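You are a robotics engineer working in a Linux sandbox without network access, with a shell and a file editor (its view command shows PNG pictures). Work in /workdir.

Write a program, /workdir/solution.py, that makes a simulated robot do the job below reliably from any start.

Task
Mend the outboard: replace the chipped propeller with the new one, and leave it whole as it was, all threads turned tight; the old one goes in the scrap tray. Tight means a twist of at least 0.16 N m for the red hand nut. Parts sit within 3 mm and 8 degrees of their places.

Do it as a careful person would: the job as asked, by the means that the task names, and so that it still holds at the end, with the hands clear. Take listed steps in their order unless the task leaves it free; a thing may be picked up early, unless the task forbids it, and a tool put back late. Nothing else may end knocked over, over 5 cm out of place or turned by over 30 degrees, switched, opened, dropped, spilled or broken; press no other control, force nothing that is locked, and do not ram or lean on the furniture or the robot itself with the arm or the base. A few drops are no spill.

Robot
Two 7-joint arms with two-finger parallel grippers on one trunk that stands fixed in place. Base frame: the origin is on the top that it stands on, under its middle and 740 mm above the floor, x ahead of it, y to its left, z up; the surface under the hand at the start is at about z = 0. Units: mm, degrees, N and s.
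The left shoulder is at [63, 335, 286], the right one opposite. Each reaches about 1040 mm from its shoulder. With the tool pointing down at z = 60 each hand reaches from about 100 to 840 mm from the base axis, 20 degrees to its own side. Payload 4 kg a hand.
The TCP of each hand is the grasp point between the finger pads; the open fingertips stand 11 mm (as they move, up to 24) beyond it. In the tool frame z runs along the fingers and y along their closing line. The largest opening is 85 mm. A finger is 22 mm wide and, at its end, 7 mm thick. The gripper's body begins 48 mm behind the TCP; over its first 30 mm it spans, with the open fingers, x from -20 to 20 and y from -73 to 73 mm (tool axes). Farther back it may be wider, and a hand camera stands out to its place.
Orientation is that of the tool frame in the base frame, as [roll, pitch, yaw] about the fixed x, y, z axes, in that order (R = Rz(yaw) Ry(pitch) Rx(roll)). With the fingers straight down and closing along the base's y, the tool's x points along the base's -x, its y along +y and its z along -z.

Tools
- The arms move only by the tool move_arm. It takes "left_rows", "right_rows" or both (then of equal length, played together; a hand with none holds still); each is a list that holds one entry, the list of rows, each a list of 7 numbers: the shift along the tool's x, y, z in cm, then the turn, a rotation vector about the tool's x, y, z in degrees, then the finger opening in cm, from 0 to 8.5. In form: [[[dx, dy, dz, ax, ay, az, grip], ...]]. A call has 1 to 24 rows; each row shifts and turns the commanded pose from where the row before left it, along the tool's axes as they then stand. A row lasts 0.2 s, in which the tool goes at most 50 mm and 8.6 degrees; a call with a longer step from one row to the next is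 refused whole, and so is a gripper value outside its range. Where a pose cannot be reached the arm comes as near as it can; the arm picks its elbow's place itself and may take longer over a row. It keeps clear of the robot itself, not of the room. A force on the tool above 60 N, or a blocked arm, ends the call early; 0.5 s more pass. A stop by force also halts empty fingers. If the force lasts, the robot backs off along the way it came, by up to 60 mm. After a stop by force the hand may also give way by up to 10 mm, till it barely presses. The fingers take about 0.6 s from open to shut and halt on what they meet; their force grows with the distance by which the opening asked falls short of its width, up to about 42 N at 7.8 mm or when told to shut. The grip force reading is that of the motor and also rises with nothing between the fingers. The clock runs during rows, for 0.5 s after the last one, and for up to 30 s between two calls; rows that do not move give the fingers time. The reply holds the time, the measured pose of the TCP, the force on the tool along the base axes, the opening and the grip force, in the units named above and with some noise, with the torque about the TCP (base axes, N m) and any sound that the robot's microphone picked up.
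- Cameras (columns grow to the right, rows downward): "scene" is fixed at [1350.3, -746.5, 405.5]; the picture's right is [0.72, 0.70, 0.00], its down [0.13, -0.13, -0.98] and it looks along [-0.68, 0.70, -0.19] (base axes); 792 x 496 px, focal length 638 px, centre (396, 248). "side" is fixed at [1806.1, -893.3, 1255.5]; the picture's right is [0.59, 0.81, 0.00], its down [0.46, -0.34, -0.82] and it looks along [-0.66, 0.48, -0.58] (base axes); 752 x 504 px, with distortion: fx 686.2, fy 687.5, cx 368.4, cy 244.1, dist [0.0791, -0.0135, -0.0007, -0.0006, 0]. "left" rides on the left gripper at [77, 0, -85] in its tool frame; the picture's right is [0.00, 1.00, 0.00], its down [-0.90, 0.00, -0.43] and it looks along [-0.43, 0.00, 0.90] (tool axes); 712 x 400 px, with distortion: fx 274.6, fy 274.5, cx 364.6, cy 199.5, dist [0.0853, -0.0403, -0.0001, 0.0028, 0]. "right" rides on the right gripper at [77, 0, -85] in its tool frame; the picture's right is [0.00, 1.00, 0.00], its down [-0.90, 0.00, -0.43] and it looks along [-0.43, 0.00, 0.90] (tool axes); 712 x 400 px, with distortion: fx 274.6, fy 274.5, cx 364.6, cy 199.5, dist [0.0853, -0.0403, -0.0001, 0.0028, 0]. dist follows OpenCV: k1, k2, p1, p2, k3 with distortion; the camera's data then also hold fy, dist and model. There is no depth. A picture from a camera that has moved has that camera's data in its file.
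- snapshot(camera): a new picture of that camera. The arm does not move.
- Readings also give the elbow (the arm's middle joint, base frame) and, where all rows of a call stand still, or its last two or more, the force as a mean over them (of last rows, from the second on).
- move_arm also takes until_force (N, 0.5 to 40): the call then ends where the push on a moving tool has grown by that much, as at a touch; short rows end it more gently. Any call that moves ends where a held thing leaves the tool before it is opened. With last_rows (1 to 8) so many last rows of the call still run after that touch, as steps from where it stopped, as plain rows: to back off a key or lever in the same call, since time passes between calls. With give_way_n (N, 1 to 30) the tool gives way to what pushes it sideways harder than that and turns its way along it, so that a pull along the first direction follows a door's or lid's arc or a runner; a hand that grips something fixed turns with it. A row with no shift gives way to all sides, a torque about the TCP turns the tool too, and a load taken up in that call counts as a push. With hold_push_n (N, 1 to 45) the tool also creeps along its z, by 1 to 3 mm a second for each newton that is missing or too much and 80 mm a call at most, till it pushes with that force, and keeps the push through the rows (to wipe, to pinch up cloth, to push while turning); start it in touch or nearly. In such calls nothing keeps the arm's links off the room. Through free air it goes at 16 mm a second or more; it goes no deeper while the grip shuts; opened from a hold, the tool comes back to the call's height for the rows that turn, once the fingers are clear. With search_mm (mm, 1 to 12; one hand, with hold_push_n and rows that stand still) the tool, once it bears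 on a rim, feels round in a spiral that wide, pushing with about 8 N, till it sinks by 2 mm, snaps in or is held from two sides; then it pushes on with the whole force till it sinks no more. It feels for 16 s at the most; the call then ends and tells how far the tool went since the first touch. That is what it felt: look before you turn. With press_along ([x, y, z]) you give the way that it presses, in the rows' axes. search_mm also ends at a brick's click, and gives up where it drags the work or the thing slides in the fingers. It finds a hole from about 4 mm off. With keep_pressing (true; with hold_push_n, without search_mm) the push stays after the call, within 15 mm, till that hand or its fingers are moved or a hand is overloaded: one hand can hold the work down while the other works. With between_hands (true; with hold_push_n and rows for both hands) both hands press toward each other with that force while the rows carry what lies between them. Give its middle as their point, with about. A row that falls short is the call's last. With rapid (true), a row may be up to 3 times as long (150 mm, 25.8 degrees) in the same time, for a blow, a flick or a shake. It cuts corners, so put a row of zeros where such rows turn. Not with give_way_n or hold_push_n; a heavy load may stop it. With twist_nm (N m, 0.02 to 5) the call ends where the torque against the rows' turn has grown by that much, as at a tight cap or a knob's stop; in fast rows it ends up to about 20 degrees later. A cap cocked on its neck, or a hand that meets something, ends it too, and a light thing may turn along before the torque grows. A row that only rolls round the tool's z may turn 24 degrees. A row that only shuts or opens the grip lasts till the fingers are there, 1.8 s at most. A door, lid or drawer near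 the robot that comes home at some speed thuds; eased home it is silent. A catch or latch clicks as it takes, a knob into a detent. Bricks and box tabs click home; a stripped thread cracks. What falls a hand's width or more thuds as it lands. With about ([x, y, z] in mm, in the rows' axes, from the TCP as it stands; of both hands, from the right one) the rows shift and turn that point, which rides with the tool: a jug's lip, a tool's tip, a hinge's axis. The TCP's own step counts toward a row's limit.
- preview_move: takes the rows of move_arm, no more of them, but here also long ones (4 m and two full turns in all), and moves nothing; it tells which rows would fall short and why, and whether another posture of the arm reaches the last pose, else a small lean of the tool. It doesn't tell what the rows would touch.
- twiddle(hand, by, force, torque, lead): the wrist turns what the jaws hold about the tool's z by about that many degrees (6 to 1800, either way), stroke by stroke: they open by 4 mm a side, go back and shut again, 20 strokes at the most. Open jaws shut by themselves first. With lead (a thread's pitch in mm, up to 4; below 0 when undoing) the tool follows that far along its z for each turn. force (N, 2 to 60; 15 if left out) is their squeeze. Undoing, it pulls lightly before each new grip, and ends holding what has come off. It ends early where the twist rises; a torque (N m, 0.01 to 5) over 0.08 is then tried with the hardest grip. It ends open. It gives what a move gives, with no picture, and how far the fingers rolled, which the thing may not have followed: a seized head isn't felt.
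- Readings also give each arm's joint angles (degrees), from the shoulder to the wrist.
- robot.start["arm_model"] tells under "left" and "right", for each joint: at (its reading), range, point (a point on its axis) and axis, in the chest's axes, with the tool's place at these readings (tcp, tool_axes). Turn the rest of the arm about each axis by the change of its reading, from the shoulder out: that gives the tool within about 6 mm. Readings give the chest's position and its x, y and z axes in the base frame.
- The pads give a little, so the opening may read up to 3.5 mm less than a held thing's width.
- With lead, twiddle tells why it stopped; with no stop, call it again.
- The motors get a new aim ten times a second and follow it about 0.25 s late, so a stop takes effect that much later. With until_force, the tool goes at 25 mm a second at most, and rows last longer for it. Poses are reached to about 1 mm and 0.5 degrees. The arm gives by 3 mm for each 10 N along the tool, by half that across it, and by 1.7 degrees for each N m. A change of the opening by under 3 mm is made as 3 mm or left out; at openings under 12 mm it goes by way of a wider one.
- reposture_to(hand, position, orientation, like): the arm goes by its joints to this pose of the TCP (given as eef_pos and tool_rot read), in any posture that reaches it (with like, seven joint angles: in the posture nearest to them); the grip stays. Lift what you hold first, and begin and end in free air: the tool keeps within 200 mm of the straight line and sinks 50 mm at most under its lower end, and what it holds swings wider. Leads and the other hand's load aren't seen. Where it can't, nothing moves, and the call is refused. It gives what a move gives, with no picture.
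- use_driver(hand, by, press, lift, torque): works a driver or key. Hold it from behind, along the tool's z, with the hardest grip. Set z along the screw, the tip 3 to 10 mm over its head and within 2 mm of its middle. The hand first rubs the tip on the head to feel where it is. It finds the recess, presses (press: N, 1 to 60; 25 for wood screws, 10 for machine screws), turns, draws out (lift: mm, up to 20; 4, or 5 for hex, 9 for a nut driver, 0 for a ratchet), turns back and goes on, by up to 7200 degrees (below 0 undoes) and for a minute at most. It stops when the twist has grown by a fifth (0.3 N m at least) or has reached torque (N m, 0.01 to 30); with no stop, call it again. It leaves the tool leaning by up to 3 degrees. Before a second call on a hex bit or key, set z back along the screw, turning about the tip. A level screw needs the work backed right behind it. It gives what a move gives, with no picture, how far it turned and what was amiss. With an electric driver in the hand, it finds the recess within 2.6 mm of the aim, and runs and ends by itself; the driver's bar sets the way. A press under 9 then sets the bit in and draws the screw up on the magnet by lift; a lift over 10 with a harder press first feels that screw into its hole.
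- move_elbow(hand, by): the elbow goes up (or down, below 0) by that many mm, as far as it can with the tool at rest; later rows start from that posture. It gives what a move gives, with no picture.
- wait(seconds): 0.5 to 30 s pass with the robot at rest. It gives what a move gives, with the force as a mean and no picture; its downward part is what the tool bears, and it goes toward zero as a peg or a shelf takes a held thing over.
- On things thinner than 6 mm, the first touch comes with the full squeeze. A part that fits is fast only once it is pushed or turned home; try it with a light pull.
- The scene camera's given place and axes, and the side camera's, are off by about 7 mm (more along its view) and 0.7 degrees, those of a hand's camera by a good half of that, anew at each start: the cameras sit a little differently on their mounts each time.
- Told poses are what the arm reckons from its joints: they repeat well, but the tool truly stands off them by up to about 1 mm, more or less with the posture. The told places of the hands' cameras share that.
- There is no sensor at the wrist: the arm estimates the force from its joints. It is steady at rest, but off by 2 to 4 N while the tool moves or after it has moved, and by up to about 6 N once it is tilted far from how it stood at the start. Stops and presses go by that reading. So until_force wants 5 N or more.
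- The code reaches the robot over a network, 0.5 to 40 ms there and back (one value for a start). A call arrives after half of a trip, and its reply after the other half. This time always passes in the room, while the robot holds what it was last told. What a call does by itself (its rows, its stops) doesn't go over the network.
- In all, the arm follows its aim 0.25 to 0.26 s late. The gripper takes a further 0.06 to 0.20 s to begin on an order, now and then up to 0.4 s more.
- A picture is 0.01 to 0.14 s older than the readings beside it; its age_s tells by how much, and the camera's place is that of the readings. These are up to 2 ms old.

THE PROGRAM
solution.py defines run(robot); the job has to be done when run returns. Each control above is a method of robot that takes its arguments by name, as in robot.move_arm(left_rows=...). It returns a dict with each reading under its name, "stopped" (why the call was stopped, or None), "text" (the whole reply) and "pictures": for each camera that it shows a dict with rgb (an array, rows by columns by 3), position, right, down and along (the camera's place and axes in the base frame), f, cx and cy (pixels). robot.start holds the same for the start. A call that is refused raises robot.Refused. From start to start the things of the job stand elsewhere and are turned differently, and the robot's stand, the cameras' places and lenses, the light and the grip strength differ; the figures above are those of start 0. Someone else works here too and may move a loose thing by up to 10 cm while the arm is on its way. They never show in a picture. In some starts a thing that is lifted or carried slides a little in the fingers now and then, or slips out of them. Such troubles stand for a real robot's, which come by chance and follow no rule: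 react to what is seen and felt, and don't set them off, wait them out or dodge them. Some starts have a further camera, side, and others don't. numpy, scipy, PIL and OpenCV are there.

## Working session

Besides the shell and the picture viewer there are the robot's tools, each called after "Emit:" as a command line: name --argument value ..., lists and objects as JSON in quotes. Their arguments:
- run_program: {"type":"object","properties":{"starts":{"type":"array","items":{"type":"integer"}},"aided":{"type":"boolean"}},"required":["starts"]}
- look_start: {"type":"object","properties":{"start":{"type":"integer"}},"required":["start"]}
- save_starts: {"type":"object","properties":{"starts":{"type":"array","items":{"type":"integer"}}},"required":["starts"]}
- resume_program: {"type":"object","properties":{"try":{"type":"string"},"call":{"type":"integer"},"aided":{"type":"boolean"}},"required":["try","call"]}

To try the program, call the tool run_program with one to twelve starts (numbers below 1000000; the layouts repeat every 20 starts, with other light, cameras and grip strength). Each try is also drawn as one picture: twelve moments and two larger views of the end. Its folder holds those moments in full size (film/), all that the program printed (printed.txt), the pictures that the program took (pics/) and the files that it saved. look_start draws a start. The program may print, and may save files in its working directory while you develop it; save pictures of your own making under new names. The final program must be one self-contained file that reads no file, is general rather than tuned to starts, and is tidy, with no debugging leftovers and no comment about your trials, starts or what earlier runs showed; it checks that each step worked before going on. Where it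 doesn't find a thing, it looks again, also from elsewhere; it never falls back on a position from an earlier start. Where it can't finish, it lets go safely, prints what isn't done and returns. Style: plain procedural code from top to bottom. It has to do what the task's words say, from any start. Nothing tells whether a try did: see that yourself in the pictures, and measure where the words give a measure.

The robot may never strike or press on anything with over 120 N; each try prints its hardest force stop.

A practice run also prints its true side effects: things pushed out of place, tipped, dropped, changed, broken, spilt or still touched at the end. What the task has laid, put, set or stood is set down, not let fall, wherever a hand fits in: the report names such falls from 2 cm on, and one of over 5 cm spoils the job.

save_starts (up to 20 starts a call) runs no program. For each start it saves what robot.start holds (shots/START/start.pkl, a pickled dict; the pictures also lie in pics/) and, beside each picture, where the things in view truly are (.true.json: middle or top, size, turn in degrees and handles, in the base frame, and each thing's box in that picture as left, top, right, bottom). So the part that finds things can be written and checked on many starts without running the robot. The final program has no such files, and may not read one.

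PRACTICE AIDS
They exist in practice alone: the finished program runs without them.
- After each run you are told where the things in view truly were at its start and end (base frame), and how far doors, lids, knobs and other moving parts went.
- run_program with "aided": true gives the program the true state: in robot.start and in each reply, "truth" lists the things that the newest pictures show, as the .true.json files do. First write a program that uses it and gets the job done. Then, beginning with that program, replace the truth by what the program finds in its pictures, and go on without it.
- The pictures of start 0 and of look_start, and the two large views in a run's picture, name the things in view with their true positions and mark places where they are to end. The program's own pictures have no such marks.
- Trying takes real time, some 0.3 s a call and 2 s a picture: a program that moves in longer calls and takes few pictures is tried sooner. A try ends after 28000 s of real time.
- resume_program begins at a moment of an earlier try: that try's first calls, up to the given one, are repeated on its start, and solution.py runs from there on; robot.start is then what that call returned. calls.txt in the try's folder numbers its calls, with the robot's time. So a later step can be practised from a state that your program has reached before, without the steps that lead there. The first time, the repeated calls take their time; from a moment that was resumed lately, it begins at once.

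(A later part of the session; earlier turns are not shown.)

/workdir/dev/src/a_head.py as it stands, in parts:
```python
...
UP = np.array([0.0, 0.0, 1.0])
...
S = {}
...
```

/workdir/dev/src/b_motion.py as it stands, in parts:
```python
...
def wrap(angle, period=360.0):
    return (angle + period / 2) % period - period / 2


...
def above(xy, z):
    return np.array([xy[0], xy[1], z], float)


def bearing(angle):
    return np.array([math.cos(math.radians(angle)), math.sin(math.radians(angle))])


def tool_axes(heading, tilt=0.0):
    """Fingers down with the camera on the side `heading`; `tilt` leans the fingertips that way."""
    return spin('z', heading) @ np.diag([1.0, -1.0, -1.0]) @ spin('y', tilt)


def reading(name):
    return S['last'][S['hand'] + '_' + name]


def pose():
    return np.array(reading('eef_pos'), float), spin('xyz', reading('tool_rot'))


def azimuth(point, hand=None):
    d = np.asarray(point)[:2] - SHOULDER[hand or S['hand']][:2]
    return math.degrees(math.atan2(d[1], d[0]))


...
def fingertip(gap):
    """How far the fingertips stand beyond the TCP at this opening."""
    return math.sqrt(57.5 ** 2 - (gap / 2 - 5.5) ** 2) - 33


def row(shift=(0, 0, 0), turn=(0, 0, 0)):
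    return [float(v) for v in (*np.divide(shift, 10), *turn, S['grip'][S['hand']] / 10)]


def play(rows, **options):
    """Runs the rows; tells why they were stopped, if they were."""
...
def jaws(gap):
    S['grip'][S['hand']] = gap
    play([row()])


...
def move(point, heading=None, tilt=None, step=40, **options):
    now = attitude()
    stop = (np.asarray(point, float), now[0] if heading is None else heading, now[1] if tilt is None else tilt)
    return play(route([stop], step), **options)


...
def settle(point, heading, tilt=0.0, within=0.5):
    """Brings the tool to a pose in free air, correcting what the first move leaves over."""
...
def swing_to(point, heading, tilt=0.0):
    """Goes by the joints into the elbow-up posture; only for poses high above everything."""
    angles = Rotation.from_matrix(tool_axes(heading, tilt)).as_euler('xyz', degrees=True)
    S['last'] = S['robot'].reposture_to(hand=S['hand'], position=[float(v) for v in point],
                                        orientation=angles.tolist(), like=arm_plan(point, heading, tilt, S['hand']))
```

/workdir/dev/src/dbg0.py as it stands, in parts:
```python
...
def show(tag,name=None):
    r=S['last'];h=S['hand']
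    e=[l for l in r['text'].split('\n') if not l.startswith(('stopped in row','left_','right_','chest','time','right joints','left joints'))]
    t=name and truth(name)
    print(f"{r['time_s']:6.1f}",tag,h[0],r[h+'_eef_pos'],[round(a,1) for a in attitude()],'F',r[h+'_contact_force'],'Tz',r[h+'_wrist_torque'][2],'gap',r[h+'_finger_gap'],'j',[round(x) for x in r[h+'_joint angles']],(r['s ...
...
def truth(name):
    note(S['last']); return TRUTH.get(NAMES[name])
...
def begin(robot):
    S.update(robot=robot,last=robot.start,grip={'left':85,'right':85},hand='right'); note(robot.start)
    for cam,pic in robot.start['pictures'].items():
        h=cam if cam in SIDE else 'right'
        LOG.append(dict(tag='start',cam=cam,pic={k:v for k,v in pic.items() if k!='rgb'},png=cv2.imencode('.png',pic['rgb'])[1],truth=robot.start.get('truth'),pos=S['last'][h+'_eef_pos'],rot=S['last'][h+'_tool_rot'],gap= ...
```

```bash
cd /workdir; f(){ sed 's/ j \[[^]]*\]//' | cut -c1-190; }; tail -4 runs/017_start4/log.txt | cut -c1-250; tail -3 runs/017_start4/calls.txt; echo; sed -n 2,8p runs/017_start2/log.txt | f; echo; grep -A12 "screw 9" runs/017_start2/log.txt | f; grep -B14 -A3 "snap" runs/017_start10/log.txt | f;  grep -B3 -A9 MOVED runs/017_start11/log.txt | f; grep -B3 -A2 MOVED runs/017_start10/log.txt | f; grep -A9 "tilt" runs/017_start11/log.txt | cut -c1-220
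```

```text
 238.7 down l [235.9, 10.9, 68.6] [-61.1, -0.2] F [-0.6, 1.2, -1.3] Tz 0.13 gap 43.7 j [-77, -49, -110, 119, -58, 57, 60] : the force on the tool changed by as muc ([224.0, 18.0, 30.0], -136.0, 0) 
 239.8 released l [236.0, 10.8, 68.6] [-61.1, -0.2] F [-0.5, 1.1, 1.4] Tz 0.13 gap 67.9 j [-77, -49, -110, 119, -58, 57, 60]  ([224.0, 18.0, 30.0], -136.0, 0) 
 240.9 left l [235.8, 11.2, 123.5] [-61.1, 0.2] F [-2.0, 3.0, 0.7] Tz -0.02 gap 67.9 j [-73, -44, -104, 116, -50, 62, 55]  ([224.0, 18.0, 30.0], -136.0, 0) 
STUCK the hand did not get through to [258. 562. 116.]
141 246.3 s move_arm
142 249.0 s move_arm
143 249.8 s move_arm

  47.7 hover r [600.1, -20.2, 290.6] [14.8, -0.3] F [0.5, -0.5, -1.4] Tz -0.05 gap 52.4  ([600.0, -20.0, 225.0], 0.0, 0) 
  52.5 shut r [600.2, -19.5, 235.9] [14.9, 0.1] F [-0.5, -0.2, -0.9] Tz -0.07 gap 26.8  ([600.0, -20.0, 225.0], 0.0, 0) 
  54.3 pull r [600.6, -19.4, 236.1] [14.9, -1.3] F [3.8, 2.4, -20.3] Tz -0.05 gap 26.8  ([600.0, -20.0, 225.0], -1.0, 0) 
  56.0 pull r [600.7, -19.5, 236.0] [14.9, -2.0] F [-1.4, -1.1, -0.9] Tz -0.03 gap 26.8 : the arm was blocked; the commanded pose ([600.0, -20.0, 225.0], -1.0, 0) ['stops so far: 1']
  57.1 pull r [600.8, -19.4, 236.0] [15.0, -2.3] F [0.4, 0.0, -18.8] Tz -0.04 gap 26.8  ([600.0, -20.0, 225.0], -1.0, 0) ['stops so far: 1']
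  58.3 pull r [601.0, -19.4, 236.1] [14.9, -3.2] F [1.9, 0.7, -18.2] Tz 0.01 gap 26.8  ([600.0, -20.0, 225.0], -1.0, 0) ['stops so far: 1']
  59.4 pull r [601.5, -19.2, 236.2] [14.9, -4.2] F [2.0, -0.8, -18.1] Tz 0.0 gap 26.8  ([600.0, -20.0, 225.0], -2.0, 0) ['stops so far: 1']

 423.2 screw 9 base -0.01 r [599.8, -18.8, 219.3] [-75.4, -0.3] F [-2.7, -0.3, -1.4] Tz 0.02 gap 32.9  ([600.0, -20.0, 203.0], -90.0, 0) ['stops so far: 1']
 436.8 screw 10 base -0.02 r [599.6, -18.4, 218.6] [-74.3, -0.2] F [1.3, 3.4, -0.3] Tz 0.04 gap 32.9  ([600.0, -20.0, 202.0], 90.0, 0) ['stops so far: 1']
 448.7 screw 11 base 0.01 r [599.7, -18.5, 218.5] [-74.2, -0.2] F [1.7, -1.2, -1.0] Tz 0.11 gap 32.9 ): the torque grew by the amount asked; t ([600.0, -20.0, 201.0], -89.0, 0) ['stops so fa
 449.4   creep r [599.7, -18.4, 218.5] [-75.1, -0.1] F [2.5, -1.7, -0.9] Tz 0.65 gap 32.9  ([600.0, -20.0, 201.0], -89.0, 0) ['stops so far: 1']
 451.3 released r [599.7, -18.5, 218.6] [-76.1, -0.1] F [2.3, -1.0, -1.3] Tz 0.05 gap 58.0  ([600.0, -20.0, 201.0], -89.0, 0) ['stops so far: 1']
 452.5 left r [599.7, -18.5, 273.8] [-76.1, -0.2] F [0.3, -0.1, -0.8] Tz -0.02 gap 58.0  ([600.0, -20.0, 201.0], -89.0, 0) ['stops so far: 1']
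 458.7 hover r [409.6, 90.5, 80.5] [50.1, -0.1] F [1.0, -0.3, -0.8] Tz 0.07 gap 52.1  ([410.0, 90.0, 15.0], 34.0, 0) ['stops so far: 1']
 463.5 shut r [410.2, 89.9, 25.7] [50.6, 0.3] F [1.7, -0.5, -0.5] Tz -0.07 gap 26.8  ([411.0, 90.0, 15.0], 34.0, 0) ['stops so far: 1']
 469.1 over r [600.1, -20.2, 256.8] [15.1, -0.1] F [1.6, -0.5, -1.0] Tz 0.0 gap 26.8  ([601.0, -20.0, 247.0], -2.0, 1) ['stops so far: 1']
 471.4 touch r [600.0, -19.6, 236.6] [15.1, 0.1] F [0.6, -0.8, 0.1] Tz 0.08 gap 26.8 : the force on the tool changed by as muc ([600.0, -20.0, 226.0], -2.0, 1) ['stops so far: 1']
 472.4 press r [600.0, -19.5, 236.5] [15.1, 0.2] F [0.1, -1.1, 3.9] Tz 0.09 gap 26.8  ([600.0, -20.0, 226.0], -2.0, 1) ['stops so far: 1']
 473.4 press r [600.0, -19.4, 236.4] [15.0, 0.3] F [-0.9, -1.7, 7.8] Tz 0.07 gap 26.8  ([600.0, -20.0, 226.0], -2.0, 1) ['stops so far: 1']
 474.3 press r [600.0, -19.5, 236.4] [15.1, 0.5] F [-0.6, -0.4, 11.3] Tz 0.03 gap 26.8  ([600.0, -20.0, 226.0], -2.0, 0) ['stops so far: 1']
 457.3 screw 11 base 0.10 l [279.7, 100.0, 219.7] [-134.9, 0.2] F [-0.3, -1.8, 0.2] Tz -0.16 gap 32.7 : the torque grew by the amount asked; th ([280.0, 100.0, 201.0], -180.0, 0) 
 458.0   creep l [279.7, 100.0, 219.7] [-135.4, 0.2] F [-1.0, -0.8, 0.0] Tz 0.49 gap 32.7  ([280.0, 100.0, 201.0], 180.0, 0) 
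 458.7   creep l [280.1, 100.3, 219.7] [-137.3, 0.2] F [-0.9, 0.6, 0.4] Tz 0.72 gap 33.3  ([280.0, 100.0, 201.0], 180.0, 0) 
 460.7 released l [279.1, 100.1, 219.8] [-138.4, 0.2] F [-0.3, -0.1, -1.2] Tz -0.1 gap 58.1  ([280.0, 100.0, 201.0], 180.0, 0) 
 461.9 left l [279.1, 100.0, 275.3] [-138.5, 0.0] F [-0.1, 0.3, 0.4] Tz -0.13 gap 58.1  ([280.0, 100.0, 201.0], 180.0, 0) 
 468.9 hover l [469.1, 281.1, 78.9] [-7.0, -0.1] F [0.0, 0.2, 0.6] Tz 0.02 gap 52.1  ([470.0, 281.0, 15.0], -51.0, 0) 
 473.5 shut l [470.2, 281.1, 26.0] [-7.0, 0.0] F [0.5, 0.0, 0.5] Tz 0.09 gap 28.1  ([470.0, 282.0, 15.0], -51.0, 0) 
 479.8 over l [279.8, 99.8, 256.5] [-45.8, -0.1] F [-1.3, -0.7, 0.3] Tz -0.02 gap 28.1  ([280.0, 101.0, 246.0], -90.0, 0) 
 481.9 touch l [280.3, 99.5, 236.3] [-45.8, -0.1] F [0.0, -0.4, 0.4] Tz 0.11 gap 28.1  the force on the tool changed by as much ([280.0, 100.0, 226.0], -90.0, 0) 
 482.9 press l [280.4, 99.3, 236.2] [-45.8, -0.1] F [-1.8, 0.6, 8.6] Tz 0.1 gap 28.1  ([280.0, 100.0, 226.0], -90.0, 0) 
 483.8 press l [280.6, 99.1, 236.1] [-45.8, -0.1] F [-3.8, 2.2, 17.5] Tz 0.12 gap 28.1  ([281.0, 100.0, 226.0], -90.0, 0) 
 484.7 press l [280.5, 99.2, 235.8] [-45.9, 0.0] F [-4.6, 1.6, 24.1] Tz 0.09 gap 28.1  ([281.0, 100.0, 226.0], -90.0, 0) 
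 485.7 press l [280.9, 98.9, 233.2] [-45.8, 0.0] F [-2.3, 2.5, 25.4] Tz 0.05 gap 28.1  ([281.0, 100.0, 226.0], -90.0, 0) 
 486.6 press l [281.0, 98.8, 232.9] [-45.8, -0.1] F [-4.3, 4.2, 34.8] Tz 0.04 gap 28.1  ([281.0, 100.0, 226.0], -90.0, 0) 
 487.5 press l [280.9, 98.6, 232.6] [-45.9, -0.1] F [-6.0, 4.9, 40.1] Tz 0.06 gap 28.1  ([280.0, 100.0, 225.0], -90.0, 0) ['heard: snap']
 489.2 eased l [280.2, 99.3, 235.8] [-45.8, -0.1] F [-0.2, 0.5, -0.8] Tz -0.09 gap 28.1  ([280.0, 100.0, 229.0], -90.0, 0) ['heard: pop']
 490.3 released l [280.2, 99.3, 236.2] [-46.3, -0.1] F [-0.7, 0.6, -0.1] Tz -0.13 gap 51.5  ([280.0, 100.0, 226.0], -90.0, 0) 
 491.4 left l [279.8, 99.2, 290.8] [-46.3, 0.0] F [-1.4, -0.4, -0.4] Tz -0.11 gap 51.5  ([280.0, 100.0, 226.0], -90.0, 0) 
 257.9 released r [929.6, -98.9, 62.7] [15.2, 45.2] F [-1.0, 1.1, -2.4] Tz -0.28 gap 67.9  ([949.0, -107.0, 30.0], 0.0, 0) ['stops so far: 1']
 259.2 left r [929.2, -99.0, 117.4] [15.2, 45.1] F [-0.3, 1.6, -1.3] Tz -0.24 gap 67.9  ([949.0, -107.0, 30.0], 0.0, 0) ['stops so far: 1']
 268.8 hover r [237.7, 17.1, 115.6] [74.1, -0.1] F [0.7, 0.0, -3.3] Tz 0.17 gap 67.9  ([251.0, 86.0, 26.0], -61.0, 0) ['stops so far: 1']
MOVED {'at': array([262.,  96.,  26.]), 'yaw': -61.0, 'tilt': 0}
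 270.5 hover r [262.9, 96.4, 116.0] [74.2, -0.2] F [0.6, 1.2, -1.3] Tz 0.18 gap 67.9  ([251.0, 86.0, 26.0], -61.0, 0) ['stops so far: 1']
 274.8 shut r [261.8, 96.2, 60.8] [73.7, 0.3] F [-2.1, 1.6, -2.1] Tz 0.13 gap 43.7  ([252.0, 86.0, 26.0], -61.0, 0) ['stops so far: 1']
 281.6 over r [599.8, -19.7, 292.7] [14.7, -0.1] F [-1.5, 1.8, -3.9] Tz 0.0 gap 43.7  ([585.0, -16.0, 258.0], -120.0, 0) ['stops so far: 1']
 285.5 touch r [600.3, -20.1, 234.3] [14.6, 0.4] F [0.9, -1.2, -6.0] Tz 0.03 gap 43.7 ): the force on the tool changed by as mu ([585.0, -16.0, 200.0], -120.0, 0) ['stops so far: 1']
 298.3 search r [600.3, -21.0, 178.8] [14.6, 0.6] F [1.9, 1.6, -3.9] Tz 0.13 gap 43.7 : it sank and bears again, or is held fro ([586.0, -16.0, 144.0], -120.0, 1) ['the right tool went since
 299.0 touch r [600.0, -20.5, 178.6] [14.6, 0.4] F [-0.1, 1.2, 1.1] Tz 0.06 gap 43.7  ([586.0, -16.0, 144.0], -120.0, 0) ['stops so far: 1']
 300.4 released r [599.9, -20.6, 178.6] [14.6, 0.4] F [-0.1, 1.0, -2.3] Tz 0.05 gap 67.9  ([585.0, -16.0, 144.0], -120.0, 0) ['stops so far: 1']
 301.5 left r [600.0, -20.8, 229.7] [14.6, 0.6] F [0.9, 1.1, -2.7] Tz 0.05 gap 67.9  ([585.0, -16.0, 144.0], -120.0, 0) ['stops so far: 1']
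 304.8 hover r [400.1, 80.8, 80.5] [50.3, -0.1] F [0.3, 1.5, -2.7] Tz 0.11 gap 53.0  ([400.0, 81.0, 6.0], 35.0, 0) ['stops so far: 1']
 292.3 released l [280.1, 100.3, 194.8] [-45.8, 0.1] F [-0.1, 0.8, 0.8] Tz 0.14 gap 53.1  ([281.0, 100.0, 176.0], -90.0, 0) 
 293.4 left l [280.2, 100.4, 250.1] [-45.8, 0.2] F [-0.2, -0.2, -1.7] Tz -0.14 gap 53.1  ([281.0, 100.0, 176.0], -90.0, 0) 
 297.6 hover l [529.2, 219.2, 78.5] [-13.6, -0.3] F [-0.7, -0.4, 0.5] Tz 0.0 gap 62.4  ([530.0, 220.0, 6.0], -57.0, 0) 
MOVED LATE {'at': array([526., 158.,   6.]), 'yaw': -65.0, 'tilt': 0}
 303.0 hover l [526.0, 157.3, 79.7] [-20.0, -0.1] F [-0.6, -1.1, -1.7] Tz -0.06 gap 62.4  ([526.0, 158.0, 6.0], -65.0, 0) 
 307.7 shut l [526.1, 157.8, 25.5] [-20.0, 0.2] F [-1.4, 0.1, -0.6] Tz -0.07 gap 37.6  ([527.0, 158.0, 6.0], -65.0, 0) 
tilt 45
 237.0 hover r [584.2, -22.3, 230.6] [14.8, 44.8] F [-1.1, 1.1, -1.5] Tz -0.32 gap 67.9 j [41, 25, 3, 109, 75, 16, -92]  ([604.0, -34.0, 144.0], 0.0, 0) ['stops so far: 1']
 244.7 shut r [584.9, -24.6, 176.3] [14.8, 45.2] F [0.1, -1.6, -0.4] Tz -0.23 gap 43.7 j [42, 30, 4, 113, 111, 16, -130]  ([604.0, -33.0, 144.0], 0.0, 0) ['stops so far: 1']
 247.2 lifted r [585.1, -23.3, 292.0] [15.2, 44.9] F [-1.1, 2.1, -4.2] Tz -0.26 gap 43.7 j [33, 19, -6, 104, 54, 23, -68]  ([604.0, -32.0, 259.0], 1.0, 0) ['stops so far: 1']
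 252.5 over tray r [929.3, -97.9, 110.2] [15.2, 45.1] F [0.0, 1.0, -6.1] Tz -0.33 gap 43.7 j [7, 70, -26, 44, 43, 27, -22]  ([948.0, -106.0, 78.0], 0.0, 0) ['stops so far: 1']
 256.1 down r [929.4, -98.1, 62.5] [15.2, 45.1] F [-2.2, 0.7, -4.1] Tz -0.28 gap 43.7 j [8, 74, -23, 44, 43, 22, -25] ): the force on the tool changed by as mu ([949.0, -107.0, 30.0], 0.0, 0) ['stops so far: 1']
 257.9 released r [929.6, -98.9, 62.7] [15.2, 45.2] F [-1.0, 1.1, -2.4] Tz -0.28 gap 67.9 j [8, 73, -23, 44, 43, 22, -25]  ([949.0, -107.0, 30.0], 0.0, 0) ['stops so far: 1']
 259.2 left r [929.2, -99.0, 117.4] [15.2, 45.1] F [-0.3, 1.6, -1.3] Tz -0.24 gap 67.9 j [7, 69, -26, 44, 41, 27, -21]  ([949.0, -107.0, 30.0], 0.0, 0) ['stops so far: 1']
 268.8 hover r [237.7, 17.1, 115.6] [74.1, -0.1] F [0.7, 0.0, -3.3] Tz 0.17 gap 67.9 j [30, 35, -48, 112, 35, 48, -22]  ([251.0, 86.0, 26.0], -61.0, 0) ['stops so far: 1']
MOVED {'at': array([262.,  96.,  26.]), 'yaw': -61.0, 'tilt': 0}
 270.5 hover r [262.9, 96.4, 116.0] [74.2, -0.2] F [0.6, 1.2, -1.3] Tz 0.18 gap 67.9 j [37, 43, -45, 96, 35, 56, -20]  ([251.0, 86.0, 26.0], -61.0, 0) ['stops so far: 1']
 274.8 shut r [261.8, 96.2, 60.8] [73.7, 0.3] F [-2.1, 1.6, -2.1] Tz 0.13 gap 43.7 j [39, 47, -41, 99, 40, 49, -25]  ([252.0, 86.0, 26.0], -61.0, 0) ['stops so far: 1']
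 281.6 over r [599.8, -19.7, 292.7] [14.7, -0.1] F [-1.5, 1.8, -3.9] Tz 0.0 gap 43.7 j [21, 51, -34, 36, 26, 98, -25]  ([585.0, -16.0, 258.0], -120.0, 0) ['stops so far: 1']
 285.5 touch r [600.3, -20.1, 234.3] [14.6, 0.4] F [0.9, -1.2, -6.0] Tz 0.03 gap 43.7 j [18, 50, -33, 47, 25, 87, -27] ): the force on the tool changed by as mu ([585.0, -16.0, 200.0], -120.0, 0) ['stops so far: 1']
 298.3 search r [600.3, -21.0, 178.8] [14.6, 0.6] F [1.9, 1.6, -3.9] Tz 0.13 gap 43.7 j [17, 52, -32, 55, 25, 78, -28] : it sank and bears again, or is held fro ([586.0, -16.0, 144.0], -120.0, 1) ['the right tool went si
 299.0 touch r [600.0, -20.5, 178.6] [14.6, 0.4] F [-0.1, 1.2, 1.1] Tz 0.06 gap 43.7 j [18, 52, -31, 55, 25, 78, -29]  ([586.0, -16.0, 144.0], -120.0, 0) ['stops so far: 1']
 300.4 released r [599.9, -20.6, 178.6] [14.6, 0.4] F [-0.1, 1.0, -2.3] Tz 0.05 gap 67.9 j [18, 52, -31, 55, 25, 78, -28]  ([585.0, -16.0, 144.0], -120.0, 0) ['stops so far: 1']
 301.5 left r [600.0, -20.8, 229.7] [14.6, 0.6] F [0.9, 1.1, -2.7] Tz 0.05 gap 67.9 j [19, 50, -31, 49, 24, 85, -27]  ([585.0, -16.0, 144.0], -120.0, 0) ['stops so far: 1']
 304.8 hover r [400.1, 80.8, 80.5] [50.3, -0.1] F [0.3, 1.5, -2.7] Tz 0.11 gap 53.0 j [30, 50, -36, 85, 33, 57, -25]  ([400.0, 81.0, 6.0], 35.0, 0) ['stops so far: 1']
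```

View /workdir/runs/017_start4/film.png

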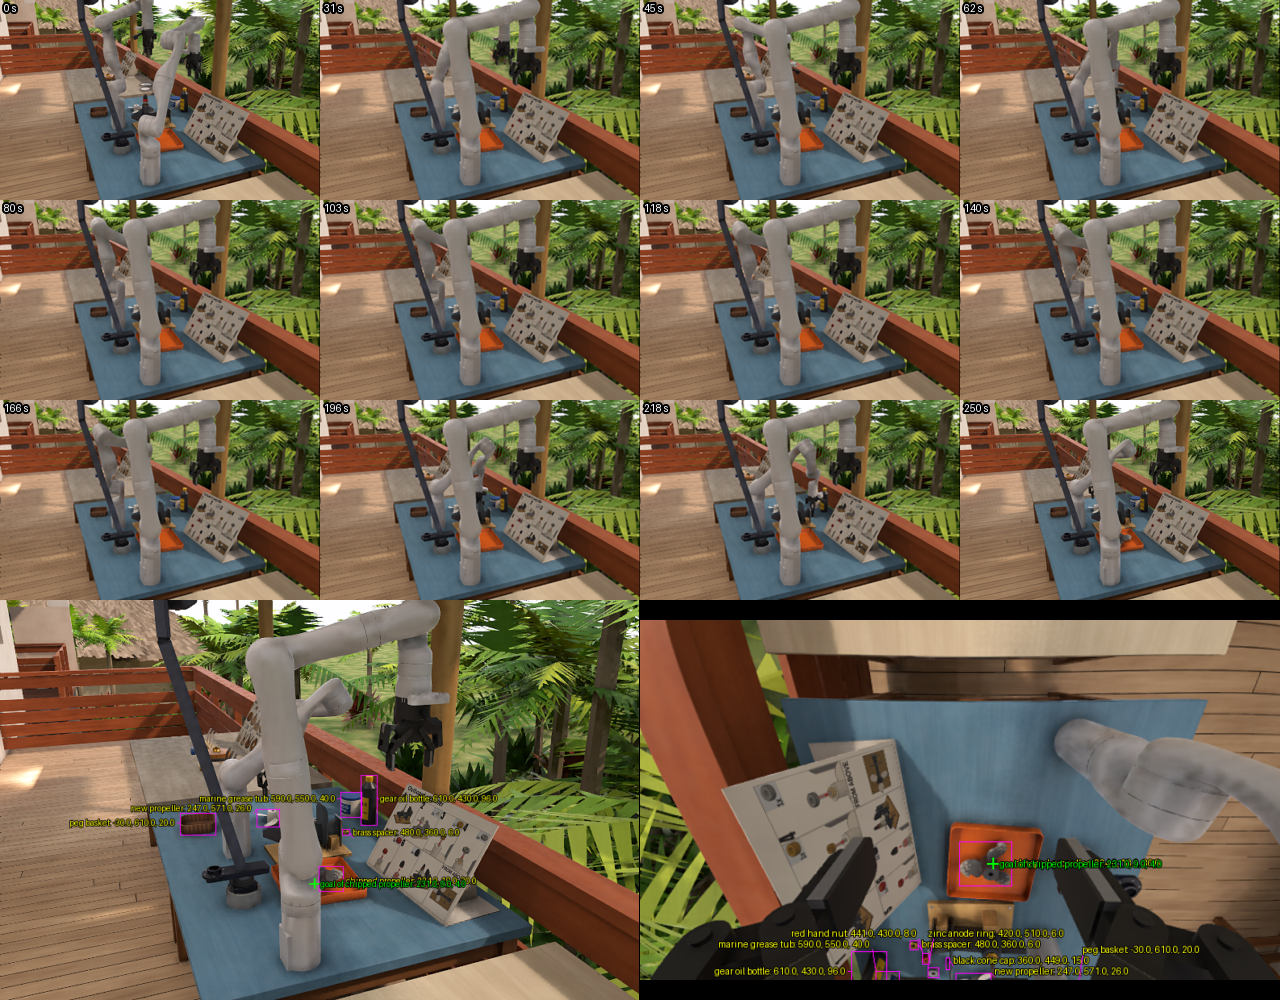

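```bash
cd /workdir/dev/src
cat > x3.py <<'EOF'

def run(robot):
    begin(robot); S['held']=None
    S['hand']='left'; swing_to(np.array([300,380,480.]),90)
    S['hand']='right'; sh=np.array(truth('nut')['centre'][:2]); az=azimuth(sh); hd=az+wrap(15-az,30)
    swing_to(above(sh-100*bearing(az),380),hd)
    for tilt in (0,25,45):
        S['grip']['right']=60
        p=above(sh,198)-fingertip(33)*tool_axes(hd,tilt)[:,2]
        move(p+60*UP,hd,tilt); settle(p,hd,tilt); jaws(0); show('shut %d'%tilt)
        ax=pose()[1]
        for k in range(8):
            st=play([row(ax.T@(4*UP))]+[row()]*3); show(' pull %d'%(4*k+4))
            if st or reading('contact_force')[2]<-42: break
        if not st: play([row(ax.T@(-4*UP))]*(k+1))
        jaws(60); settle(p,hd,tilt); jaws(0)
        st=play([row()]*20,hold_push_n=40,press_along=[float(v) for v in ax.T@UP]); show(' hold')
        play([row(ax.T@(-3*UP))]*3); show(' back')
        jaws(60); show('open'); move(p+60*UP,hd,tilt)
EOF
cat a_head.py b_motion.py c_vision.py d_plan.py dbg0.py x3.py > ../../solution.py
```

```text
(no output)
```

Emit:
run_program --starts '[2]' --aided true

```text
start 2: the program ran to its end; ended at 114 s after 70 calls; force stops 0; side effects: none; picture: runs/018_start2/film.png
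truly, at the start (base frame, mm): new propeller middle [408.0, -108.0, 26.0], turned -79.0 degrees; brass spacer middle [600.0, -20.0, 176.0], turned 0.0 degrees; zinc anode ring middle [600.0, -20.0, 188.0], turned 0.0 degrees; red hand nut middle [600.0, -20.0, 201.0], turned 0.0 degrees; black cone cap middle [600.0, -20.0, 225.0], turned 0.0 degrees; chipped propeller middle [604.0, -34.0, 144.0], turned 0.0 degrees; scrap tray top [848.0, -92.0, 4.0], turned -6.0 degrees; gear oil bottle middle [420.0, 360.0, 96.0], turned 0.0 degrees; peg basket middle [240.0, -280.0, 20.0], turned -9.0 degrees; marine grease tub middle [300.0, 340.0, 40.0], turned 0.0 degrees
truly, at the end (base frame, mm): new propeller middle [408.0, -108.0, 26.0], turned -79.0 degrees; brass spacer middle [600.0, -20.0, 176.0], turned 0.0 degrees; zinc anode ring middle [600.0, -20.0, 188.0], turned 1.0 degrees; red hand nut middle [600.0, -20.0, 201.0], turned 0.0 degrees; black cone cap middle [626.0, 43.0, 27.0], turned -72.0 degrees; chipped propeller middle [604.0, -34.0, 144.0], turned 0.0 degrees; scrap tray top [849.0, -92.0, 4.0], turned -6.0 degrees; scrap tray middle [849.0, -92.0, 15.0], turned -6.0 degrees; gear oil bottle middle [420.0, 360.0, 96.0], turned 0.0 degrees; marine grease tub middle [300.0, 340.0, 40.0], turned 0.0 degrees
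```

```bash
cd /workdir; cut -c1-220 runs/018_start2/log.txt
```

```text
  27.2 shut 0 r [600.1, -19.5, 221.4] [15.3, -0.1] F [1.1, -1.3, -0.4] Tz -0.09 gap 32.9 j [30, 48, 0, 49, 0, 83, -14]   
  28.5  pull 4 r [600.1, -19.5, 221.4] [15.3, -0.2] F [2.0, -0.6, -10.6] Tz -0.09 gap 32.9 j [30, 48, 0, 49, 0, 83, -14]   
  29.9  pull 8 r [600.1, -19.5, 221.4] [15.2, -0.3] F [2.3, -0.2, -17.4] Tz -0.18 gap 32.9 j [30, 48, 0, 49, 0, 84, -15]   
  31.2  pull 12 r [600.2, -19.4, 221.4] [15.1, -0.4] F [3.0, 0.3, -19.2] Tz -0.2 gap 32.9 j [30, 48, 0, 48, 0, 84, -15]   
  32.6  pull 16 r [600.3, -19.4, 221.4] [15.1, -0.7] F [3.9, 0.9, -19.0] Tz -0.21 gap 32.9 j [30, 48, 0, 48, 0, 85, -15]   
  33.9  pull 20 r [600.4, -19.4, 221.5] [15.1, -1.0] F [4.8, 1.3, -19.3] Tz -0.2 gap 32.9 j [30, 49, 0, 47, 0, 85, -15]   
  35.3  pull 24 r [600.5, -19.4, 221.5] [15.1, -1.3] F [5.4, 1.6, -19.6] Tz -0.2 gap 32.9 j [30, 49, 0, 46, 0, 86, -15]   
  36.6  pull 28 r [600.6, -19.3, 221.5] [15.1, -1.6] F [5.8, 1.7, -18.9] Tz -0.17 gap 32.9 j [30, 49, 0, 46, 0, 86, -14]   
  38.5  pull 32 r [600.3, -19.4, 221.7] [15.1, -1.9] F [-0.5, -1.9, -0.7] Tz -0.06 gap 32.9 j [30, 50, 0, 45, 0, 87, -14] : the arm was blocked; the commanded pose  ['stops so far: 1']
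  48.9  hold r [600.9, -19.2, 222.6] [14.5, -5.2] F [-1.4, -0.6, -1.8] Tz 0.01 gap 32.9 j [30, 54, 0, 38, -1, 94, -15] ): the arm was blocked; the commanded pos  ['stops so far: 2']
  50.1  back r [600.8, -19.2, 222.5] [14.6, -5.1] F [-1.5, -0.7, 9.3] Tz 0.04 gap 32.9 j [30, 53, 0, 38, -1, 94, -15]   ['stops so far: 2']
  51.6 open r [600.8, -19.2, 222.5] [14.6, -5.1] F [0.1, -0.5, -1.8] Tz 0.0 gap 60.0 j [30, 53, 0, 38, -1, 94, -15]   ['stops so far: 2']
  56.8 shut 25 r [590.3, -22.3, 219.2] [14.6, 24.7] F [-0.8, 0.1, -0.4] Tz 0.06 gap 32.9 j [37, 30, 4, 88, 9, 39, -24]   ['stops so far: 2']
  58.2  pull 4 r [590.3, -22.3, 219.2] [14.7, 24.6] F [-0.5, 0.5, -10.0] Tz 0.06 gap 32.9 j [37, 30, 4, 88, 9, 39, -24]   ['stops so far: 2']
  59.5  pull 8 r [590.4, -22.3, 219.3] [14.7, 24.4] F [-1.6, 1.2, -16.9] Tz 0.08 gap 32.9 j [36, 30, 4, 88, 8, 39, -24]   ['stops so far: 2']
  60.9  pull 12 r [590.5, -22.3, 219.4] [14.7, 24.1] F [-1.0, 2.7, -20.5] Tz 0.08 gap 32.9 j [36, 30, 4, 87, 8, 40, -24]   ['stops so far: 2']
  62.2  pull 16 r [590.4, -22.3, 219.6] [14.7, 23.8] F [1.1, 4.0, -25.7] Tz 0.04 gap 32.9 j [36, 31, 4, 87, 8, 40, -24]   ['stops so far: 2']
  63.5  pull 20 r [590.5, -22.2, 219.7] [14.7, 23.5] F [2.0, 4.7, -27.4] Tz 0.02 gap 32.9 j [36, 31, 4, 86, 8, 41, -24]   ['stops so far: 2']
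  64.9  pull 24 r [590.5, -22.2, 219.7] [14.7, 23.2] F [2.9, 5.3, -27.6] Tz 0.04 gap 32.9 j [36, 31, 4, 86, 8, 41, -24]   ['stops so far: 2']
  66.2  pull 28 r [590.6, -22.1, 219.8] [14.8, 22.9] F [3.9, 6.0, -27.6] Tz 0.05 gap 32.9 j [36, 31, 4, 86, 8, 42, -23]   ['stops so far: 2']
  67.6  pull 32 r [590.7, -22.1, 219.9] [14.8, 22.6] F [3.8, 5.9, -27.3] Tz 0.07 gap 32.9 j [36, 31, 4, 85, 8, 42, -23]   ['stops so far: 2']
  79.0  hold r [590.9, -21.9, 221.4] [15.1, 20.3] F [0.8, 0.6, -1.1] Tz -0.03 gap 32.9 j [36, 32, 3, 82, 8, 47, -22] ): the arm was blocked; the commanded pos  ['stops so far: 3']
  80.1  back r [590.8, -21.9, 221.3] [15.1, 20.7] F [-0.9, -0.4, 8.5] Tz -0.03 gap 32.9 j [36, 32, 3, 82, 8, 46, -23]   ['stops so far: 3']
  81.5 open r [590.7, -22.0, 221.1] [15.1, 20.6] F [1.5, 0.5, -1.9] Tz -0.03 gap 60.0 j [36, 32, 3, 82, 8, 46, -23]   ['stops so far: 3']
  88.0 shut 45 r [583.1, -24.3, 215.0] [14.9, 44.8] F [-1.2, -0.5, 2.1] Tz -0.07 gap 32.9 j [62, 28, 33, 112, 31, 2, -54]   ['stops so far: 3']
  89.3  pull 4 r [583.1, -24.2, 215.1] [15.0, 44.7] F [-1.6, 0.5, -3.5] Tz -0.09 gap 32.9 j [62, 28, 33, 112, 31, 2, -54]   ['stops so far: 3']
  90.7  pull 8 r [583.2, -24.2, 215.2] [15.0, 44.3] F [-0.9, 1.6, -12.8] Tz 0.0 gap 32.9 j [61, 28, 32, 111, 31, 3, -53]   ['stops so far: 3']
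  92.0  pull 12 r [583.2, -24.2, 215.4] [15.0, 44.0] F [1.4, 3.2, -19.7] Tz 0.07 gap 32.9 j [60, 28, 31, 111, 31, 4, -53]   ['stops so far: 3']
  93.3  pull 16 r [583.2, -24.2, 215.5] [15.0, 43.8] F [3.2, 4.3, -25.7] Tz 0.03 gap 32.9 j [60, 28, 30, 110, 31, 4, -53]   ['stops so far: 3']
  94.7  pull 20 r [583.4, -24.0, 215.9] [15.0, 43.5] F [5.2, 5.2, -31.0] Tz -0.05 gap 32.9 j [59, 28, 29, 110, 30, 5, -52]   ['stops so far: 3']
  96.0  pull 24 r [583.4, -23.9, 216.1] [15.0, 43.1] F [7.3, 7.0, -36.3] Tz -0.03 gap 32.9 j [59, 27, 28, 110, 30, 6, -52]   ['stops so far: 3']
  97.4  pull 28 r [583.4, -23.9, 216.4] [15.0, 42.8] F [8.9, 7.4, -38.1] Tz -0.07 gap 32.9 j [58, 27, 28, 109, 30, 7, -51]   ['stops so far: 3']
  98.7  pull 32 r [583.3, -23.9, 216.6] [15.0, 42.5] F [9.2, 8.2, -38.4] Tz -0.08 gap 32.9 j [58, 27, 27, 109, 30, 8, -51]   ['stops so far: 3']
 111.3  hold r [583.2, -24.4, 294.9] [14.8, 45.2] F [0.9, 0.3, -1.9] Tz -0.01 gap 26.8 j [57, 19, 24, 105, 28, 16, -46]   ['heard: pop', 'stops so far: 3']
 112.4  back r [583.3, -24.5, 285.8] [14.7, 45.2] F [1.2, 1.2, -0.7] Tz 0.01 gap 26.8 j [57, 20, 25, 106, 28, 15, -47]   ['stops so far: 3']
 113.5 open r [583.4, -24.6, 285.7] [14.7, 45.2] F [1.2, 1.1, -0.6] Tz 0.02 gap 60.0 j [57, 20, 25, 106, 28, 15, -47]   ['stops so far: 3']
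```

```bash
cd /workdir/dev/src; wc -l *; cat a_head.py b_motion.py
```

```text
   46 a_head.py
  132 b_motion.py
  143 c_vision.py
   93 d_plan.py
   28 dbg0.py
   19 x1.py
  200 x2.py
   19 x3.py
  680 total
import math

import cv2
import numpy as np
from scipy import ndimage, optimize
from scipy.spatial.transform import Rotation

# The robot (mm).
SHOULDER = {'left': np.array([60.0, 330.0, 286.0]), 'right': np.array([60.0, -330.0, 286.0])}
SIDE = {'left': 1, 'right': -1}
UPPER_ARM, FOREARM, HAND = 420.8, 314.4, 309.5
UP = np.array([0.0, 0.0, 1.0])

# The outboard on its stand: the level of each part's underside on the shaft, and the stand as boxes
# (half width, from, to, height) in a frame on the shaft whose y runs up the outboard's leg.
SEAT = {'old': 118.0, 'new': 118.0, 'spacer': 170.0, 'ring': 182.0, 'nut': 193.0, 'cap': 210.0}
SHAFT_TOP = 221.0
BOARD_TOP = 12.0
STAND = [(85, -75, 190, BOARD_TOP), (58, -24, 24, 64), (46, 128, 166, 64), (16, -102, 176, 110),
         (32, -32, 32, 118), (66, 106, 124, 198), (44, 162, 178, 130)]
TRAY_HALF, TRAY_FLOOR, TRAY_RIM = 120.0, 4.0, 30.0

# The parts: radius, height, width between the shut jaws, and the TCP's height over the underside when gripped.
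RADIUS = {'cap': 14.0, 'nut': 17.0, 'ring': 19.5, 'spacer': 15.0, 'old': 86.0, 'new': 86.0}
HEIGHT = {'cap': 30.0, 'nut': 16.0, 'ring': 11.0, 'spacer': 12.0, 'old': 52.0, 'new': 52.0}
WIDTH = {'cap': 27.8, 'nut': 33.4, 'ring': 38.0, 'spacer': 29.2, 'old': 44.0, 'new': 44.0}
RISE = {'cap': 25.5, 'nut': 25.3, 'ring': 24.5, 'spacer': 25.5, 'old': 61.0, 'new': 61.0}
PITCH = 1.5
HOVER = 55.0

# The map of the work top.
CELL = 10.0
GRID = np.moveaxis(np.mgrid[-150:1200:CELL, -700:900:CELL], 0, 2)
TALLEST = 285.0
TOP_COLOUR = np.array([78.0, 104.0, 122.0], np.float32)

S = {}


class Stuck(Exception):
    """The job cannot go on."""


class Lost(Exception):
    """The part is not in the fingers."""


# ---------------------------------------------------------------- moving

def wrap(angle, period=360.0):
    return (angle + period / 2) % period - period / 2


def spin(axis, angle):
    return Rotation.from_euler(axis, angle, degrees=True).as_matrix()


def above(xy, z):
    return np.array([xy[0], xy[1], z], float)


def bearing(angle):
    return np.array([math.cos(math.radians(angle)), math.sin(math.radians(angle))])


def tool_axes(heading, tilt=0.0):
    """Fingers down with the camera on the side `heading`; `tilt` leans the fingertips that way."""
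    return spin('z', heading) @ np.diag([1.0, -1.0, -1.0]) @ spin('y', tilt)


def reading(name):
    return S['last'][S['hand'] + '_' + name]


def pose():
    return np.array(reading('eef_pos'), float), spin('xyz', reading('tool_rot'))


def azimuth(point, hand=None):
    d = np.asarray(point)[:2] - SHOULDER[hand or S['hand']][:2]
    return math.degrees(math.atan2(d[1], d[0]))


def attitude():
    """Heading and tilt of the tool, the heading counted on past 180 degrees as the wrist is wound."""
    p, axes = pose()
    wound = azimuth(p) - SIDE[S['hand']] * reading('joint angles')[6]
    heading = wound + wrap(math.degrees(math.atan2(axes[0, 1], -axes[1, 1])) - wound)
    return heading, math.degrees(math.atan2(axes[2, 0], -axes[2, 2]))


def fingertip(gap):
    """How far the fingertips stand beyond the TCP at this opening."""
    return math.sqrt(57.5 ** 2 - (gap / 2 - 5.5) ** 2) - 33


def row(shift=(0, 0, 0), turn=(0, 0, 0)):
    return [float(v) for v in (*np.divide(shift, 10), *turn, S['grip'][S['hand']] / 10)]


def play(rows, **options):
    """Runs the rows; tells why they were stopped, if they were."""
    for first in range(0, len(rows), 24):
        S['last'] = S['robot'].move_arm(**{S['hand'] + '_rows': [rows[first:first + 24]]}, **options)
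        if S['last']['stopped']:
            return S['last']['stopped']
    return None


def jaws(gap):
    S['grip'][S['hand']] = gap
    play([row()])


def route(stops, step):
    """Rows that lead in straight lines through the stops, each a (point, heading, tilt)."""
    p, axes = pose()
    heading, tilt = attitude()
    rows = []
    for goal, new_heading, new_tilt in stops:
        start, length = p, np.linalg.norm(goal - p)
        turn = math.hypot(new_heading - heading, new_tilt - tilt)
        count = max(1, math.ceil(length / step), math.ceil(turn / 7.5))
        shares = np.cumsum([0.5] + [1] * (count - 1) + [0.5]) / count if count > 1 else [1.0]
        for s in shares:
            q = start + s * (goal - start)
            turned = tool_axes(heading + s * (new_heading - heading), tilt + s * (new_tilt - tilt))
            rows.append(row(axes.T @ (q - p), Rotation.from_matrix(axes.T @ turned).as_rotvec(degrees=True)))
            p, axes = q, turned
        heading, tilt = new_heading, new_tilt
    return rows


def move(point, heading=None, tilt=None, step=40, **options):
    now = attitude()
    stop = (np.asarray(point, float), now[0] if heading is None else heading, now[1] if tilt is None else tilt)
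    return play(route([stop], step), **options)


def roll_rows(angle, step=22):
    count = max(1, math.ceil(abs(angle) / step))
    return [row(turn=(0, 0, angle / count))] * count


def settle(point, heading, tilt=0.0, within=0.5):
    """Brings the tool to a pose in free air, correcting what the first move leaves over."""
    for _ in range(4):
        p, axes = pose()
        angle = math.degrees(Rotation.from_matrix(axes.T @ tool_axes(heading, tilt)).magnitude())
        if np.linalg.norm((p - point)[:2]) < within and max(abs(p[2] - point[2]), angle) < within + 0.4:
            return
        move(point, heading, tilt, step=25)


def arm_plan(point, heading, tilt, hand):
    """Joint angles of the elbow-up posture for a tool pose, or None where the arm does not reach it with ease."""
    along = tool_axes(heading, tilt)[:, 2]
    wrist = np.asarray(point) - HAND * along
    out, high = np.linalg.norm((wrist - SHOULDER[hand])[:2]), wrist[2] - SHOULDER[hand][2]
    span = math.hypot(out, high)
    if not 260 < span < 718 or min(np.linalg.norm((q - SHOULDER[hand])[:2]) for q in (point, wrist)) < 165:
        return None
    elbow = math.acos((span ** 2 - UPPER_ARM ** 2 - FOREARM ** 2) / (2 * UPPER_ARM * FOREARM))
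    lean = math.atan2(out, high) - math.atan2(FOREARM * math.sin(elbow), UPPER_ARM + FOREARM * math.cos(elbow))
    swing = azimuth(wrist, hand)
    forearm = above(bearing(swing) * math.sin(lean + elbow), math.cos(lean + elbow))
    bend = math.degrees(math.acos(np.clip(forearm @ along, -1, 1)))
    if bend > 114:
        return None
    side = -SIDE[hand]
    return [side * swing, math.degrees(lean), 0.0, math.degrees(elbow), 0.0, bend, side * wrap(heading - swing)]


def swing_to(point, heading, tilt=0.0):
    """Goes by the joints into the elbow-up posture; only for poses high above everything."""
    angles = Rotation.from_matrix(tool_axes(heading, tilt)).as_euler('xyz', degrees=True)
    S['last'] = S['robot'].reposture_to(hand=S['hand'], position=[float(v) for v in point],
                                        orientation=angles.tolist(), like=arm_plan(point, heading, tilt, S['hand']))
```

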